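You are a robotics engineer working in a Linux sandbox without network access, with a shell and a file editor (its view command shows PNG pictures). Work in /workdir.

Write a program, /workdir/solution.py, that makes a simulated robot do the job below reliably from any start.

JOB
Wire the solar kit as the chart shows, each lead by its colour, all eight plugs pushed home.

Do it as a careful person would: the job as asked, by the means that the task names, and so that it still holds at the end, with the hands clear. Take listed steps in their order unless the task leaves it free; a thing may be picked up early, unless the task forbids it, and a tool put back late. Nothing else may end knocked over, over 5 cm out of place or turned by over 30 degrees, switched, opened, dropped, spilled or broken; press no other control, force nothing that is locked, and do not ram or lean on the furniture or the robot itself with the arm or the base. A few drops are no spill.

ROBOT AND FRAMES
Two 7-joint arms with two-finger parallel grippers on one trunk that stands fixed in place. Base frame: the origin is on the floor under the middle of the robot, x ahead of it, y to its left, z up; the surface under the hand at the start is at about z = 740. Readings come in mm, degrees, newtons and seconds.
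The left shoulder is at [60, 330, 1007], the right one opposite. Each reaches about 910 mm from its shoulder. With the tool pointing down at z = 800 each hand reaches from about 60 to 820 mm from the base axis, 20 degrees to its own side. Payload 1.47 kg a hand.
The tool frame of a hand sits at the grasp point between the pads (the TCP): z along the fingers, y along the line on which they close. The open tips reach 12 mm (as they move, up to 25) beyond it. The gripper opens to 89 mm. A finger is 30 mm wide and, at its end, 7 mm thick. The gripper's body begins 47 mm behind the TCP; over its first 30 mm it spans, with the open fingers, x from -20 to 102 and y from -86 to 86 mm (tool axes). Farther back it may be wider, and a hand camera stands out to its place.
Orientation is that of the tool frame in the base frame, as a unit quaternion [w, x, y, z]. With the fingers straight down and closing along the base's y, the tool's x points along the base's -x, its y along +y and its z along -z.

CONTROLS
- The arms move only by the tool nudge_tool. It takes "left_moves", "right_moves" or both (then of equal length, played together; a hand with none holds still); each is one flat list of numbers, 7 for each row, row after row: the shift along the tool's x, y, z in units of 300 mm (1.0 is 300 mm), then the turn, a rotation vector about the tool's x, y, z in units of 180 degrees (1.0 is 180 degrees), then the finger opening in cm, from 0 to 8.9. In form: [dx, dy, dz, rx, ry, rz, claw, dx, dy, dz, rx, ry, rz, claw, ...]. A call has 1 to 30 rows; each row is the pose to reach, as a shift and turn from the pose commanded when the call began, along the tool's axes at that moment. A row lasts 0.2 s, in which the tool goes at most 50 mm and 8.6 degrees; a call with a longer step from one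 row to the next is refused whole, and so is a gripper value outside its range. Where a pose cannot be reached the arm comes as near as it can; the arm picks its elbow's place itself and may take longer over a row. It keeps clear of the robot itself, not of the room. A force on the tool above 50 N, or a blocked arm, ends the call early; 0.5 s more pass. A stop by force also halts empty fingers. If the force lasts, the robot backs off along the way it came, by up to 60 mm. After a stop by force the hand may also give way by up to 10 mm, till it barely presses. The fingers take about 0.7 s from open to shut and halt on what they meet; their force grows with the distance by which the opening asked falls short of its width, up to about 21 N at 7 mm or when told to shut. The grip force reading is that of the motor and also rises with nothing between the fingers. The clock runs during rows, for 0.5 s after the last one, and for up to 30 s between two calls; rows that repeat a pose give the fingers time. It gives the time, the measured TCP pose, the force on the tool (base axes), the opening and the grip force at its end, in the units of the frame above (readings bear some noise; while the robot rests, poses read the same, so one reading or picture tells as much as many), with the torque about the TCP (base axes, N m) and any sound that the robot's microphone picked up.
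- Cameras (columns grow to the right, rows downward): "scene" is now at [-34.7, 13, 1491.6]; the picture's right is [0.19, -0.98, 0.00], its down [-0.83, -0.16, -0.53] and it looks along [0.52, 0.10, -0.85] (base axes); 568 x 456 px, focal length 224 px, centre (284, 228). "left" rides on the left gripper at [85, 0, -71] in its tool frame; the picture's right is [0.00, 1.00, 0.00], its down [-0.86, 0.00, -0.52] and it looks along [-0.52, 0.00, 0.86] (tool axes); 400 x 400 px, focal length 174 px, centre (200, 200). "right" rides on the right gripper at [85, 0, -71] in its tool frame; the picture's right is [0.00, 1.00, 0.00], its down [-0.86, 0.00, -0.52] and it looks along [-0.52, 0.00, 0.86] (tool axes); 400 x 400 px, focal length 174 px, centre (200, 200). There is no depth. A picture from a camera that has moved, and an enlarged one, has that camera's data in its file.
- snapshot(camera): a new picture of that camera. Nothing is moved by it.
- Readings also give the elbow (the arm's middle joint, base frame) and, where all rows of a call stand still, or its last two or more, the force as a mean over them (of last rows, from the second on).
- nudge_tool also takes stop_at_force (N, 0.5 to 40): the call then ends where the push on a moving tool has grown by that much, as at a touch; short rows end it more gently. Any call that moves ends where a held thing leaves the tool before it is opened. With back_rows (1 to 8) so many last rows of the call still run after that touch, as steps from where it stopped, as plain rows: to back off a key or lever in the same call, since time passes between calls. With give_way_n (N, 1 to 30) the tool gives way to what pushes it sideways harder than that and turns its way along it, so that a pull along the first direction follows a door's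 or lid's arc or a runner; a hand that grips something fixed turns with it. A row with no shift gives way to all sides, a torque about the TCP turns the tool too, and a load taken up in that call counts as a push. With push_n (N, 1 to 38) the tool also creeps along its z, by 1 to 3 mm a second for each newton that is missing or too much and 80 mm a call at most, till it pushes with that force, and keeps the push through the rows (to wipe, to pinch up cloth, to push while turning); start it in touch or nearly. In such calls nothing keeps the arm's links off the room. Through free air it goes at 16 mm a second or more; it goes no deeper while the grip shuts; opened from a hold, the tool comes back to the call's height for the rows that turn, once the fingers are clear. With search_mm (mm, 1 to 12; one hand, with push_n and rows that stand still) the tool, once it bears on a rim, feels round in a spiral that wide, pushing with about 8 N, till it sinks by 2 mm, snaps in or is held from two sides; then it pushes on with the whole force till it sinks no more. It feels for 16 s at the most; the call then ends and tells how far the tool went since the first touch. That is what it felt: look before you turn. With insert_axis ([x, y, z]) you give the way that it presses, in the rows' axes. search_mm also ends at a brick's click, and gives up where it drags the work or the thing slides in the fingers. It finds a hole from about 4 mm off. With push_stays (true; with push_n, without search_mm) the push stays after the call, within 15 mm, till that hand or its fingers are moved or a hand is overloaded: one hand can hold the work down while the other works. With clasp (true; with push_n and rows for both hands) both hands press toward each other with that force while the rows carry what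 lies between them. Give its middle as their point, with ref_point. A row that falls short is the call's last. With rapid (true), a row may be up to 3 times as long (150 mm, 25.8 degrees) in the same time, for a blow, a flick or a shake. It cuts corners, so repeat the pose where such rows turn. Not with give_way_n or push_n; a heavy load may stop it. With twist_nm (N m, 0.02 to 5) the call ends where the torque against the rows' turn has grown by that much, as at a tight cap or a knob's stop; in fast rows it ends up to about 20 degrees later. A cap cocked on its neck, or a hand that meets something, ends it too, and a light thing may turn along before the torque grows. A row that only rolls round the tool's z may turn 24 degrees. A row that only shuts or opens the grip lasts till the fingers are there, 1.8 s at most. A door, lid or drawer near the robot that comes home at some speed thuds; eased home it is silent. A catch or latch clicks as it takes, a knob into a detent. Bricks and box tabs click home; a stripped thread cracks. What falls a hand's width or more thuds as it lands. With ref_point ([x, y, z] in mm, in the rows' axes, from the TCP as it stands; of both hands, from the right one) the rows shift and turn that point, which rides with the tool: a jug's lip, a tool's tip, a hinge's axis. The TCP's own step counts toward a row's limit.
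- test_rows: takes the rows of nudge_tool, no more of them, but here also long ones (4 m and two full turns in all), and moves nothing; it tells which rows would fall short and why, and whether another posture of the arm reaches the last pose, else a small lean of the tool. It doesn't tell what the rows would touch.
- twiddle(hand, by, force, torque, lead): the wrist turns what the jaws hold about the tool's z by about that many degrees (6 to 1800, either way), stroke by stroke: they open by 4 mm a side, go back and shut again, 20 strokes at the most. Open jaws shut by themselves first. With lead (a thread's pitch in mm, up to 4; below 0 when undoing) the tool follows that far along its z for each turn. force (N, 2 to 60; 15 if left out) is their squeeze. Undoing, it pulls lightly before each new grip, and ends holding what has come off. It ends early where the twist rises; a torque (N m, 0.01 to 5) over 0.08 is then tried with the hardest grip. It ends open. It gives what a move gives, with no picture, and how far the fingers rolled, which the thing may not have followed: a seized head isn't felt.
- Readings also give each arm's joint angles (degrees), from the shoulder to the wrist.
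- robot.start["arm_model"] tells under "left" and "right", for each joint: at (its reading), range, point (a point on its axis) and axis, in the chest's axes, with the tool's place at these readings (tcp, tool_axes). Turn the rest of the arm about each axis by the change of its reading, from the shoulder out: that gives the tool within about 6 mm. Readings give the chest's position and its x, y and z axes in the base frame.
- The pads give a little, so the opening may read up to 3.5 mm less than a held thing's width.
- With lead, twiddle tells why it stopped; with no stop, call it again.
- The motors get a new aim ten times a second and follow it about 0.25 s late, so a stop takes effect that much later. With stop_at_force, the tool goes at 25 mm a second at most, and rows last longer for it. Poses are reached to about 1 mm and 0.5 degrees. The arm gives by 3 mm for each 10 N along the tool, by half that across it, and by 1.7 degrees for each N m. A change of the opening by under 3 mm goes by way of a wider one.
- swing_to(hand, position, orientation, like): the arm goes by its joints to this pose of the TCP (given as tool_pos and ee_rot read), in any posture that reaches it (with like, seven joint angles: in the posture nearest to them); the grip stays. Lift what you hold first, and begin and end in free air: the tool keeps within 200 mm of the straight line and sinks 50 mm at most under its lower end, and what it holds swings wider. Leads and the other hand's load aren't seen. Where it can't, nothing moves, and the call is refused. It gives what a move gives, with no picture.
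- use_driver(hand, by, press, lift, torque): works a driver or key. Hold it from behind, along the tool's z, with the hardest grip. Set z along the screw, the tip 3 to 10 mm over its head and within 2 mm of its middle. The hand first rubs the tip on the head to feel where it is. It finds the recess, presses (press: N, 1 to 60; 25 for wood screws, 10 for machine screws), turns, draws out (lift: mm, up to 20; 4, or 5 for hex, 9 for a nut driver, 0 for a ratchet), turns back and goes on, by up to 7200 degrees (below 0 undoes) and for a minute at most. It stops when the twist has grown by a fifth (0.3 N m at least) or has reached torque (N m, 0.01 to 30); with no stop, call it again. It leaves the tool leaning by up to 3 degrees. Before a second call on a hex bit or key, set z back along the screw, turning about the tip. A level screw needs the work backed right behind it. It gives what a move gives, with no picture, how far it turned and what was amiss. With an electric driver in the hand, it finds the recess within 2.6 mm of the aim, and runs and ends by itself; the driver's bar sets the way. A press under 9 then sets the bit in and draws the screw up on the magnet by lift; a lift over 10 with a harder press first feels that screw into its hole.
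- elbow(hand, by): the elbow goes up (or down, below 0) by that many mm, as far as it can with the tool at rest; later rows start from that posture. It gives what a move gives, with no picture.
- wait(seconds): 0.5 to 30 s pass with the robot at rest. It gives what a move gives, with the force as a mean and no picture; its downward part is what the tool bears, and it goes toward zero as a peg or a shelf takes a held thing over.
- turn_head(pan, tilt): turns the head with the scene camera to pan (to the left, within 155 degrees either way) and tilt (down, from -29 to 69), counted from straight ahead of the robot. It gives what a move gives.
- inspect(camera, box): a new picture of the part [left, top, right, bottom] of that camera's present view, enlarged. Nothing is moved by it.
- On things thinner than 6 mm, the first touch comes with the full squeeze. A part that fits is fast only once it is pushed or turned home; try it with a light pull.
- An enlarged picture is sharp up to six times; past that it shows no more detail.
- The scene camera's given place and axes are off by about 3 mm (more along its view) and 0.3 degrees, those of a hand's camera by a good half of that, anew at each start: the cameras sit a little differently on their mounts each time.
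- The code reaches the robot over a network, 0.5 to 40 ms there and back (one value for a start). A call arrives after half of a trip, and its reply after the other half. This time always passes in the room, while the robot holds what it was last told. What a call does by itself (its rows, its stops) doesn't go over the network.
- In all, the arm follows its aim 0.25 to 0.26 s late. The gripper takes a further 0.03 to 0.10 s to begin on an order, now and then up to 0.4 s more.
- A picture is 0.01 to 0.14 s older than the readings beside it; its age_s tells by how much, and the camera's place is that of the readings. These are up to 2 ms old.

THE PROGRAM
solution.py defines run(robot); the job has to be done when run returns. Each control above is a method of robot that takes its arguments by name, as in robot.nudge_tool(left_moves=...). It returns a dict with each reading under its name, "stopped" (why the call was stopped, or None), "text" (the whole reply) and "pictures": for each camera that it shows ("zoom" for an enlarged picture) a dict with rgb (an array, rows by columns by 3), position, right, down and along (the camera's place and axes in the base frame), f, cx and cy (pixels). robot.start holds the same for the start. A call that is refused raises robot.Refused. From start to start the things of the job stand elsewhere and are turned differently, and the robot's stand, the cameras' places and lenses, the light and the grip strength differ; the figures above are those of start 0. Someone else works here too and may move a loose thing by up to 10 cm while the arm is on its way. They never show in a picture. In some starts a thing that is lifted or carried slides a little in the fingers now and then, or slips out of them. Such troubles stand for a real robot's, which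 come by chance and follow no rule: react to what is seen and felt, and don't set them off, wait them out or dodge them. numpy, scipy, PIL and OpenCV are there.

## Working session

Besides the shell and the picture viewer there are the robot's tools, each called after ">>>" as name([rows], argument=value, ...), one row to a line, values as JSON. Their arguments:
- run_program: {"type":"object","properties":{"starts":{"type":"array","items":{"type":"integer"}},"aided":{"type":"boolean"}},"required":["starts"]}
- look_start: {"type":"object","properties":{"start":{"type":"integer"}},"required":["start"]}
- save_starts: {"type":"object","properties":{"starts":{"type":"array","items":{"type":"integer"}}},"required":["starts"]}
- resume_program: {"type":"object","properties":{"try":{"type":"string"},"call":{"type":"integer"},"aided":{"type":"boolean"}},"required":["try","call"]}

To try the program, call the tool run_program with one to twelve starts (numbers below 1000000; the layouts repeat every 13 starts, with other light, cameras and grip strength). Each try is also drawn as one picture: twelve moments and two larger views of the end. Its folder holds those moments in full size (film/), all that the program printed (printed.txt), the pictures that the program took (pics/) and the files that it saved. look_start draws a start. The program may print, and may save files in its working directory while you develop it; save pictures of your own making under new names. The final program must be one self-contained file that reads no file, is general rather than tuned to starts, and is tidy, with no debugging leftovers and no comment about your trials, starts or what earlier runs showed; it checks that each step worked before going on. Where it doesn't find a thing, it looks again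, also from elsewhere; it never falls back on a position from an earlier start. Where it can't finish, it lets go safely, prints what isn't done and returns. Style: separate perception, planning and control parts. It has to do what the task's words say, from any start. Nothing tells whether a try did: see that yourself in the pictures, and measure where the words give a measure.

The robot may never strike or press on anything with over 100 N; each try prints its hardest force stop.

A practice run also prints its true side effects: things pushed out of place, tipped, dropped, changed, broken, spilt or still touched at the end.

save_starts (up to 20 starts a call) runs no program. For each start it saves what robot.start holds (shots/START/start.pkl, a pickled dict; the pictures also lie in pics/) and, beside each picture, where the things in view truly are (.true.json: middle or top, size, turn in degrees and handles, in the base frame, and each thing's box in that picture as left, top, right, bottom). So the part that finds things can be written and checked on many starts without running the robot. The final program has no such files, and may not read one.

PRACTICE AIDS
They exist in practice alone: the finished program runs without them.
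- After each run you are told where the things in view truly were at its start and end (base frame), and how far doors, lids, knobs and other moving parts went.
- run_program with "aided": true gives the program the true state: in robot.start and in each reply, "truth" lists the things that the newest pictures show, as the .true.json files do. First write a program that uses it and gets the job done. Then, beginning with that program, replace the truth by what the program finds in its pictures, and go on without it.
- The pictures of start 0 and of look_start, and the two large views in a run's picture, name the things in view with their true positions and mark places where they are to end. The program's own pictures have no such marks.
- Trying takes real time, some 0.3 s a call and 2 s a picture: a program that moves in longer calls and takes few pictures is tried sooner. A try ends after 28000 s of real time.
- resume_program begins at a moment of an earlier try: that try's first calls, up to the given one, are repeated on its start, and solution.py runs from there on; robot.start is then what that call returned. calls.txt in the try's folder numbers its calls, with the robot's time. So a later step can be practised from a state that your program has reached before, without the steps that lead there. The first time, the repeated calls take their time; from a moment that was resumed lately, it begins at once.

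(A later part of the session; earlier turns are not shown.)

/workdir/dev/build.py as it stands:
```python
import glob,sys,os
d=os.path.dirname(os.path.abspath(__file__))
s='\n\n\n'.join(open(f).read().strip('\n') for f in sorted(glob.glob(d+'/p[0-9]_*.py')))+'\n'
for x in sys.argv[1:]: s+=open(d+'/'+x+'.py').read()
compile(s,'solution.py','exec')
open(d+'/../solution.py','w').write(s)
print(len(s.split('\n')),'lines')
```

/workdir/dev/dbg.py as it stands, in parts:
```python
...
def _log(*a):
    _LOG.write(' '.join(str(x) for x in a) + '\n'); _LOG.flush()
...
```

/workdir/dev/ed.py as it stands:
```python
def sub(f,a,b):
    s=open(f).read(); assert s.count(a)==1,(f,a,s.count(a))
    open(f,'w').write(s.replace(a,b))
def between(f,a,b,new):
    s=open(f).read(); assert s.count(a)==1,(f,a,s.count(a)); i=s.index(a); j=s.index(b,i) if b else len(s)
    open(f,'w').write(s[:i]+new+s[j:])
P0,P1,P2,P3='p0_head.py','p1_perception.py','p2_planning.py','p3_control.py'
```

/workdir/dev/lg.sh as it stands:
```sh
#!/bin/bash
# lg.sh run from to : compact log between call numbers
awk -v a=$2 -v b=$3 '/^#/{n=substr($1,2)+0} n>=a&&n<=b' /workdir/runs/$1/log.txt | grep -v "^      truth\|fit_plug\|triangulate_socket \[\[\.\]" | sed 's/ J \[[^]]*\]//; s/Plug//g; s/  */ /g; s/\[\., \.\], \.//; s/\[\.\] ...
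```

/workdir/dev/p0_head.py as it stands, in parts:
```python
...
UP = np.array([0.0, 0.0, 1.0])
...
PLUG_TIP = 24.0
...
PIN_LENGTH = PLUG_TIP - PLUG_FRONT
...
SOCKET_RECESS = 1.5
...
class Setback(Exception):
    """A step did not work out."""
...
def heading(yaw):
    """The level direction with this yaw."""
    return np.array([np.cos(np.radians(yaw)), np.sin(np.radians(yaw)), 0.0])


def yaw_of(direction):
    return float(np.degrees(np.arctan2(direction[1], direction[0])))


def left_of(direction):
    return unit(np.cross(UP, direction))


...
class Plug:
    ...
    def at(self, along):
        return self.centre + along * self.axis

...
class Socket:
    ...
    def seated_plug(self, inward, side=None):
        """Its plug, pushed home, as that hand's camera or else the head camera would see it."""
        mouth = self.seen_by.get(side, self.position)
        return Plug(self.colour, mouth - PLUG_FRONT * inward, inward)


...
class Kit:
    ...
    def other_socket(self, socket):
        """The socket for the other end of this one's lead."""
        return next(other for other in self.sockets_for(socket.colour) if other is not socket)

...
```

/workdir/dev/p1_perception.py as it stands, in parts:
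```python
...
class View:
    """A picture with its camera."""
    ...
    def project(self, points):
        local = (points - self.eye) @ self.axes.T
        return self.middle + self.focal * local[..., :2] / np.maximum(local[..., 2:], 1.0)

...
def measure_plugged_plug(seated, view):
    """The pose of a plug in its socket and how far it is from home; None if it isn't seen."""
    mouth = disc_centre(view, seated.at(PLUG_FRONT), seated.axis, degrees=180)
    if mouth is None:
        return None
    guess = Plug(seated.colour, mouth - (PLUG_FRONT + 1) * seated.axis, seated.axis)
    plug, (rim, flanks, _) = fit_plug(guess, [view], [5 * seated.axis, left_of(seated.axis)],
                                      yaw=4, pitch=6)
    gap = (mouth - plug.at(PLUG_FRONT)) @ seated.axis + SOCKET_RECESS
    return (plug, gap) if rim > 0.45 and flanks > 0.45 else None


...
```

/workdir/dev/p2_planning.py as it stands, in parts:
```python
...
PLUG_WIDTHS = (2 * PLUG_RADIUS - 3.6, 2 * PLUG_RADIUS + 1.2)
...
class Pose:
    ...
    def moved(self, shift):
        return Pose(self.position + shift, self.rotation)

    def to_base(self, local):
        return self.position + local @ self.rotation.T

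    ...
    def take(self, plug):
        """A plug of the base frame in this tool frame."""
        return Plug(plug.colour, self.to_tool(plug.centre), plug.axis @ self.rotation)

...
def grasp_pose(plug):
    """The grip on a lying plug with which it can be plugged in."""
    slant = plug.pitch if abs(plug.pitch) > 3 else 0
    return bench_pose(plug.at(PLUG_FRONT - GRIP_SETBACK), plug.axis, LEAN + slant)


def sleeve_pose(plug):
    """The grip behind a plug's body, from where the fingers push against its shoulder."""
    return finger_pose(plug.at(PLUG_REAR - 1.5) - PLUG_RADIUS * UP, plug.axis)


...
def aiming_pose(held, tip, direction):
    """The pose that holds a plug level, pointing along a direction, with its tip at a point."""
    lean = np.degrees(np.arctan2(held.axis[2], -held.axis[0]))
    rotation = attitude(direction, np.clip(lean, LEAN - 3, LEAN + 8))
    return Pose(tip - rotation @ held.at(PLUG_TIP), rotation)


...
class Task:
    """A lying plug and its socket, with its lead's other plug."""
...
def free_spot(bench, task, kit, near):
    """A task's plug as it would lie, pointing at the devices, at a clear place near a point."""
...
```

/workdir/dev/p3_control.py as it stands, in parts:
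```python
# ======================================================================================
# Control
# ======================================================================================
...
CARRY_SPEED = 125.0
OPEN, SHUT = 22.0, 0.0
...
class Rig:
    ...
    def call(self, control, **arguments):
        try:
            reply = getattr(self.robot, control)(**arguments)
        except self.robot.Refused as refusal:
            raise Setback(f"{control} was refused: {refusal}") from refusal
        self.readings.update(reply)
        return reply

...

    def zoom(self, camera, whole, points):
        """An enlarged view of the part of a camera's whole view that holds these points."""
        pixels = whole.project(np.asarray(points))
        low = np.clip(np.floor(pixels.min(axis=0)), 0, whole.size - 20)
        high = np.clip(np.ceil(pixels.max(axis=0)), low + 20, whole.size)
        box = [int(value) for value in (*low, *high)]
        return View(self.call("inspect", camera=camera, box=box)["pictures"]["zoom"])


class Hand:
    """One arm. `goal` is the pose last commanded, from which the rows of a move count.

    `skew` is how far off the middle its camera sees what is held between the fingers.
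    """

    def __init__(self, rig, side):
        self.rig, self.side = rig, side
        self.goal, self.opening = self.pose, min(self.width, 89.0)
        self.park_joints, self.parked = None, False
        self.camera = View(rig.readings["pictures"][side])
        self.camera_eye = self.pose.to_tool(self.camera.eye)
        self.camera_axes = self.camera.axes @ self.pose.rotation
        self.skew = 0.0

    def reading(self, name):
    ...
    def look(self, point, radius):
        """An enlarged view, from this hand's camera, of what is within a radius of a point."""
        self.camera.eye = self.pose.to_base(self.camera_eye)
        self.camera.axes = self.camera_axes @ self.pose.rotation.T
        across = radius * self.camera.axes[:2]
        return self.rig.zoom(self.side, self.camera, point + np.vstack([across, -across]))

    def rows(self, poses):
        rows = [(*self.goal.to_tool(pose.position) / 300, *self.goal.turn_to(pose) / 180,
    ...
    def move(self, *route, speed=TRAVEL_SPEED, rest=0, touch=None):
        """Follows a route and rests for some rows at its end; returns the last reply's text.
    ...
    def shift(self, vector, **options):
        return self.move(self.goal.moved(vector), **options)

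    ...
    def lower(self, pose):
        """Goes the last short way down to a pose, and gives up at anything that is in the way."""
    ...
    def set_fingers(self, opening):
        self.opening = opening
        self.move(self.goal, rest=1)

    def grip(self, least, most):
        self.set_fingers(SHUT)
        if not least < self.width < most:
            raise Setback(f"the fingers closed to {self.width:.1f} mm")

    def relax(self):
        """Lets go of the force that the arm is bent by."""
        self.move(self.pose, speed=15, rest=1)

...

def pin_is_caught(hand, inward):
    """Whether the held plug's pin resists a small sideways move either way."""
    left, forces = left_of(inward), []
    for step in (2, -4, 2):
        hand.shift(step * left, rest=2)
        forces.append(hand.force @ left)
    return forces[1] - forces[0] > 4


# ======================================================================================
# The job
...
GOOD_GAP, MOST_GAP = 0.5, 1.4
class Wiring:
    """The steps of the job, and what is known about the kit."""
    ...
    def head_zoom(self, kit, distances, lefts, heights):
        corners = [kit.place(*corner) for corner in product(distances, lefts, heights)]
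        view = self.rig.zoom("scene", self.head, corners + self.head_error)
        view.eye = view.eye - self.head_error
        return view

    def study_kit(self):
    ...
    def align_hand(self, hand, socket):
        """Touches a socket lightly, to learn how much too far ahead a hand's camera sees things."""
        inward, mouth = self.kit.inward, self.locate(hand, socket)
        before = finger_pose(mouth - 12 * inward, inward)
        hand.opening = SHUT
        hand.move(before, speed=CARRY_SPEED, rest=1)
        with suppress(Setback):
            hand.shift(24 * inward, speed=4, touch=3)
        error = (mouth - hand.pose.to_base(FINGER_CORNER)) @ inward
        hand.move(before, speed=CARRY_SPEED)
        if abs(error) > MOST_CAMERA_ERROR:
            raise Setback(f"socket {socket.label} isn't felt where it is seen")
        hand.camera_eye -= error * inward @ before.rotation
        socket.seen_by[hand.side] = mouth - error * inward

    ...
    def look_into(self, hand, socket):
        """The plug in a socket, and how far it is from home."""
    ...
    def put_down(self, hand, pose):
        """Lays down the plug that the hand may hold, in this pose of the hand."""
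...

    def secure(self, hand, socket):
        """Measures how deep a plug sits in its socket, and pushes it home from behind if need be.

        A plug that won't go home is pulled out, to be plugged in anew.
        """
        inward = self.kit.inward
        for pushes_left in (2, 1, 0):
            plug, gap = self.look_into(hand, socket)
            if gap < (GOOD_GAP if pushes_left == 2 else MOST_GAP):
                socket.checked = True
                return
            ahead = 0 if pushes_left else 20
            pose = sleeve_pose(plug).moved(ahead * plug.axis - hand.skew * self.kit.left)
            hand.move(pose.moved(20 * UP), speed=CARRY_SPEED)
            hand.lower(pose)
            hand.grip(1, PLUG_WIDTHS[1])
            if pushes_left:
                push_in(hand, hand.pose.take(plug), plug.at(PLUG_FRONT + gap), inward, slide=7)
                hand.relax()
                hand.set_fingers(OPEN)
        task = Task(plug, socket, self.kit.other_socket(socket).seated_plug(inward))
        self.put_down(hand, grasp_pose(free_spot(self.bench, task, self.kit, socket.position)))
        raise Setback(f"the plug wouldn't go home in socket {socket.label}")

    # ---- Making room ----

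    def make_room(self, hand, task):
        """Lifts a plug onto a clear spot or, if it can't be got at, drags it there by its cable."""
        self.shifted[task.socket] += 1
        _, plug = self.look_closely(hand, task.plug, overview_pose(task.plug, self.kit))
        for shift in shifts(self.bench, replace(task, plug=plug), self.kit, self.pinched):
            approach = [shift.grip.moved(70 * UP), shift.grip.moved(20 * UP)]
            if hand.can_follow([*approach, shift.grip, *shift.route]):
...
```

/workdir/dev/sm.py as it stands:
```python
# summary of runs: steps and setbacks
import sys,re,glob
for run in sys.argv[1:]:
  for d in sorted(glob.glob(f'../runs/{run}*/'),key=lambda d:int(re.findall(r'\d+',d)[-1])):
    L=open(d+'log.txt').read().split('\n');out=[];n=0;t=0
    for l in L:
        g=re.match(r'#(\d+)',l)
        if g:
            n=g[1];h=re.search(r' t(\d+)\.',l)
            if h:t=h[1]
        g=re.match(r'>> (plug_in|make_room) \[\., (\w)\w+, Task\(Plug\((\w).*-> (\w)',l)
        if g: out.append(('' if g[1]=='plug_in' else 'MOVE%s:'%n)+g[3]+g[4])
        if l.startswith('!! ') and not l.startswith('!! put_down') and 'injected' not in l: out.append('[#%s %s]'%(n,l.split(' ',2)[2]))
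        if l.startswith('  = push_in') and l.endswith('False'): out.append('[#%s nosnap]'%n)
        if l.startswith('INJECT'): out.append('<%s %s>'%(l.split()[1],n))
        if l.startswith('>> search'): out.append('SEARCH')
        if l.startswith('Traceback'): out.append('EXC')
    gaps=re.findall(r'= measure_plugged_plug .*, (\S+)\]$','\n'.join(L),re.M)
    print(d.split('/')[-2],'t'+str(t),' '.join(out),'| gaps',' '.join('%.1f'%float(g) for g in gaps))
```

```bash
cd /workdir/dev; cat > e3.py <<'E'
from ed import *
sub(P3,'''    """One arm. `goal` is the pose last commanded, from which the rows of a move count.

    `skew` is how far off the middle its camera sees what is held between the fingers.
    """
''','''    """One arm. `goal` is the pose last commanded, from which the rows of a move count.

    `camera_error` is what is known to be wrong in its camera's given place, in the tool frame;
    `skew` is how far off the middle the camera still sees what is held between the fingers.
    """
''')
sub(P3,'        self.skew = 0.0\n','        self.camera_error, self.skew = np.zeros(3), 0.0\n')
sub(P3,'''        across = radius * self.camera.axes[:2]
        return self.rig.zoom(self.side, self.camera, point + np.vstack([across, -across]))
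''','''        across = radius * self.camera.axes[:2]
        return self.rig.zoom(self.side, self.camera, point + np.vstack([across, -across]),
                             self.pose.rotation @ self.camera_error)
''')
sub(P3,'''    def zoom(self, camera, whole, points):
        """An enlarged view of the part of a camera's whole view that holds these points."""
        pixels = whole.project(np.asarray(points))
''','''    def zoom(self, camera, whole, points, error):
        """An enlarged view of some points, from a camera whose given place is off by `error`."""
        pixels = whole.project(np.asarray(points) + error)
''')
sub(P3,'''        return View(self.call("inspect", camera=camera, box=box)["pictures"]["zoom"])
''','''        view = View(self.call("inspect", camera=camera, box=box)["pictures"]["zoom"])
        view.eye = view.eye - error
        return view
''')
sub(P3,'''        view = self.rig.zoom("scene", self.head, corners + self.head_error)
        view.eye = view.eye - self.head_error
        return view
''','''        return self.rig.zoom("scene", self.head, corners, self.head_error)
''')
sub(P3,'hand.camera_eye -= error * inward @ before.rotation','hand.camera_error = error * inward @ before.rotation')
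between(P3,'def pin_is_caught','# ======================================================================================\n# The job','''def pin_is_caught(hand, inward):
    """Whether the held plug's pin keeps the hand from swaying sideways."""
    left, places = left_of(inward), []
    for step in (3, -6, 3):
        hand.shift(step * left, rest=2)
        places.append(hand.pose.position @ left)
    return places[0] - places[1] < 3


''')
between(P3,'    def secure(self','    # ---- Making room','''    def grip_plugged(self, hand, plug, ahead):
        """Grips a plug in a socket, this far ahead of its sleeve; returns it in the tool frame."""
        pose = sleeve_pose(plug).moved(ahead * plug.axis - hand.skew * self.kit.left)
        hand.move(pose.moved(20 * UP), speed=CARRY_SPEED)
        hand.lower(pose)
        hand.grip(1, PLUG_WIDTHS[1])
        return hand.pose.take(plug)

    def secure(self, hand, socket):
        """Measures how deep a plug sits; if need be, straightens it and pushes it from behind.

        A plug that won't go home is pulled out, to be plugged in anew.
        """
        inward = self.kit.inward
        plug, gap = self.look_into(hand, socket)
        socket.checked = gap < GOOD_GAP
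        for _ in range(2):
            if not socket.checked:
                held, tip = self.grip_plugged(hand, plug, 0), plug.at(PLUG_TIP)
                hand.move(aiming_pose(held, tip, inward), speed=20)
                push_in(hand, held, tip + (gap - PIN_LENGTH) * inward, inward, slide=7)
                hand.relax()
                hand.set_fingers(OPEN)
                plug, gap = self.look_into(hand, socket)
                socket.checked = gap < MOST_GAP
        if not socket.checked:
            self.grip_plugged(hand, plug, 20)
            task = Task(plug, socket, self.kit.other_socket(socket).seated_plug(inward))
            self.put_down(hand, grasp_pose(free_spot(self.bench, task, self.kit, socket.position)))
            raise Setback(f"the plug wouldn't go home in socket {socket.label}")

''')
E
python e3.py
cat > inj3.py <<'E'


# ---- FAULT INJECTION 3 (dev only): half-inserted, yawed plugs ----
import random as _r
_rng3 = _r.Random()
_push = push_in
def push_in(hand, held, mouth, inward, slide=2.5):
    if slide != 2.5 or _rng3.random() < 0.3:
        return _push(hand, held, mouth, inward, slide)
    short = _rng3.uniform(2.5, 5.5); yaw = _rng3.uniform(-9, 9)
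    _log('INJECT short', short, yaw)
    _push(hand, held, mouth, inward, -short)
    hand.relax()
    tip = hand.pose.to_base(held.at(PLUG_TIP))
    hand.move(aiming_pose(held, tip, heading(yaw_of(inward) + yaw)), speed=20, rest=1)
    return False
_in3 = Wiring.__init__
def _in4(self, robot):
    _in3(self, robot); _rng3.seed(int(abs(robot.start['left_tool_pos'][0] * 1000 + robot.start['pictures']['scene']['rgb'].sum())))
Wiring.__init__ = _in4
E
python build.py dbg inj3
```

```text
1711 lines
```

>>> run_program(starts=[635967,62871,633642])

```text
start 635967: the program ran to its end; ended at 807 s after 714 calls; force stops 0; side effects: none; picture: runs/018_start635967/film.png
truly, at the start (base frame, mm): red lead middle [456.0, 180.0, 742.0]; red plug middle [572.0, 245.0, 746.0], turned -83.0 degrees; red plug middle [584.0, 145.0, 746.0], turned -83.0 degrees; white lead middle [450.0, 58.0, 742.0]; white plug middle [581.0, 77.0, 746.0], turned -104.0 degrees; white plug middle [557.0, -20.0, 746.0], turned -104.0 degrees; blue lead middle [451.0, -10.0, 743.0]; blue plug middle [577.0, 30.0, 746.0], turned -94.0 degrees; blue plug middle [570.0, -69.0, 746.0], turned -94.0 degrees; orange lead middle [372.0, -130.0, 742.0]; orange plug middle [504.0, -119.0, 746.0], turned -108.0 degrees; orange plug middle [474.0, -215.0, 746.0], turned -108.0 degrees
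truly, at the end (base frame, mm): red lead middle [507.0, 248.0, 760.0]; red plug middle [623.0, 330.0, 782.0], turned -89.0 degrees; red plug middle [624.0, 160.0, 782.0], turned -90.0 degrees; white lead middle [532.0, -20.0, 762.0]; white plug middle [624.0, 110.0, 782.0], turned -90.0 degrees; white plug middle [623.0, -160.0, 781.0], turned -68.0 degrees; blue lead middle [525.0, -86.0, 759.0]; blue plug middle [623.0, 59.0, 782.0], turned -87.0 degrees; blue plug middle [624.0, -229.0, 782.0], turned -91.0 degrees; orange lead middle [504.0, -41.0, 760.0]; orange plug middle [624.0, 10.0, 782.0], turned -90.0 degrees; orange plug middle [624.0, -90.0, 782.0], turned -89.0 degrees; lantern cell middle [433.0, -530.0, 769.0], turned -90.0 degrees; lantern cell middle [433.0, -575.0, 769.0], turned -90.0 degrees; lantern cell middle [433.0, -620.0, 769.0], turned -90.0 degrees; lamp tower middle [563.0, -540.0, 760.0], turned -90.0 degrees
Setback: the plug in socket SOLAR isn't seen clearly.
Setback: the plug in socket B isn't seen clearly.
Setback: the plug in socket SOLAR isn't seen clearly.
Setback: the red plug missed socket SOLAR.
All eight plugs are home.
clock 807.0

start 62871: the program ran to its end; ended at 664 s after 559 calls; force stops 0; side effects: none; picture: runs/018_start62871/film.png
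truly, at the start (base frame, mm): red lead middle [283.0, 289.0, 742.0]; red plug middle [387.0, 371.0, 746.0], turned -74.0 degrees; red plug middle [415.0, 275.0, 746.0], turned -74.0 degrees; white lead middle [283.0, 37.0, 743.0]; white plug middle [413.0, 69.0, 746.0], turned -91.0 degrees; white plug middle [395.0, -30.0, 746.0], turned -97.0 degrees; blue lead middle [283.0, 50.0, 744.0]; blue plug middle [404.0, 117.0, 746.0], turned -83.0 degrees; blue plug middle [402.0, 22.0, 746.0], turned -82.0 degrees; orange lead middle [279.0, -290.0, 742.0]; orange plug middle [349.0, -178.0, 746.0], turned -54.0 degrees; orange plug middle [408.0, -260.0, 746.0], turned -54.0 degrees
truly, at the end (base frame, mm): red lead middle [407.0, 240.0, 760.0]; red plug middle [523.0, 330.0, 782.0], turned -88.0 degrees; red plug middle [523.0, 160.0, 782.0], turned -88.0 degrees; white lead middle [420.0, -24.0, 762.0]; white plug middle [524.0, 110.0, 782.0], turned -89.0 degrees; white plug middle [524.0, -160.0, 782.0], turned -90.0 degrees; blue lead middle [426.0, -88.0, 759.0]; blue plug middle [523.0, 59.0, 782.0], turned -87.0 degrees; blue plug middle [524.0, -230.0, 782.0], turned -90.0 degrees; orange lead middle [405.0, -35.0, 757.0]; orange plug middle [524.0, 10.0, 782.0], turned -90.0 degrees; orange plug middle [524.0, -90.0, 782.0], turned -90.0 degrees; lantern cell middle [333.0, -530.0, 769.0], turned -90.0 degrees; lantern cell middle [333.0, -575.0, 769.0], turned -90.0 degrees; lamp tower middle [463.0, -540.0, 760.0], turned -90.0 degrees; lantern cell middle [333.0, -620.0, 769.0], turned -90.0 degrees
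Setback: the plug in socket B isn't seen clearly.
Setback: the right hand can't get at the white plug.
Setback: the plug in socket B isn't seen clearly.
All eight plugs are home.
clock 664.4

start 633642: the program ran to its end; ended at 542 s after 444 calls; force stops 0; side effects: none; picture: runs/018_start633642/film.png
truly, at the start (base frame, mm): red lead middle [314.0, 326.0, 742.0]; red plug middle [426.0, 397.0, 746.0], turned -80.0 degrees; red plug middle [444.0, 298.0, 746.0], turned -80.0 degrees; white lead middle [337.0, 201.0, 742.0]; white plug middle [464.0, 239.0, 746.0], turned -95.0 degrees; white plug middle [454.0, 140.0, 746.0], turned -95.0 degrees; blue lead middle [367.0, 30.0, 742.0]; blue plug middle [492.0, 75.0, 746.0], turned -92.0 degrees; blue plug middle [488.0, -25.0, 746.0], turned -92.0 degrees; orange lead middle [281.0, -275.0, 742.0]; orange plug middle [367.0, -174.0, 746.0], turned -63.0 degrees; orange plug middle [413.0, -264.0, 746.0], turned -63.0 degrees
truly, at the end (base frame, mm): red lead middle [408.0, 240.0, 758.0]; red plug middle [524.0, 330.0, 782.0], turned -90.0 degrees; red plug middle [523.0, 160.0, 782.0], turned -88.0 degrees; white lead middle [419.0, -23.0, 764.0]; white plug middle [524.0, 110.0, 782.0], turned -89.0 degrees; white plug middle [524.0, -159.0, 782.0], turned -91.0 degrees; blue lead middle [426.0, -84.0, 759.0]; blue plug middle [524.0, 60.0, 782.0], turned -90.0 degrees; blue plug middle [524.0, -230.0, 782.0], turned -90.0 degrees; orange lead middle [404.0, -37.0, 758.0]; orange plug middle [523.0, 9.0, 782.0], turned -88.0 degrees; orange plug middle [524.0, -90.0, 782.0], turned -90.0 degrees; lantern cell middle [333.0, -530.0, 769.0], turned -90.0 degrees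; lantern cell middle [333.0, -575.0, 769.0], turned -90.0 degrees; lamp tower middle [463.0, -540.0, 760.0], turned -90.0 degrees; lantern cell middle [333.0, -620.0, 769.0], turned -90.0 degrees
Setback: the plug in socket PANEL isn't seen clearly.
All eight plugs are home.
clock 541.9
```

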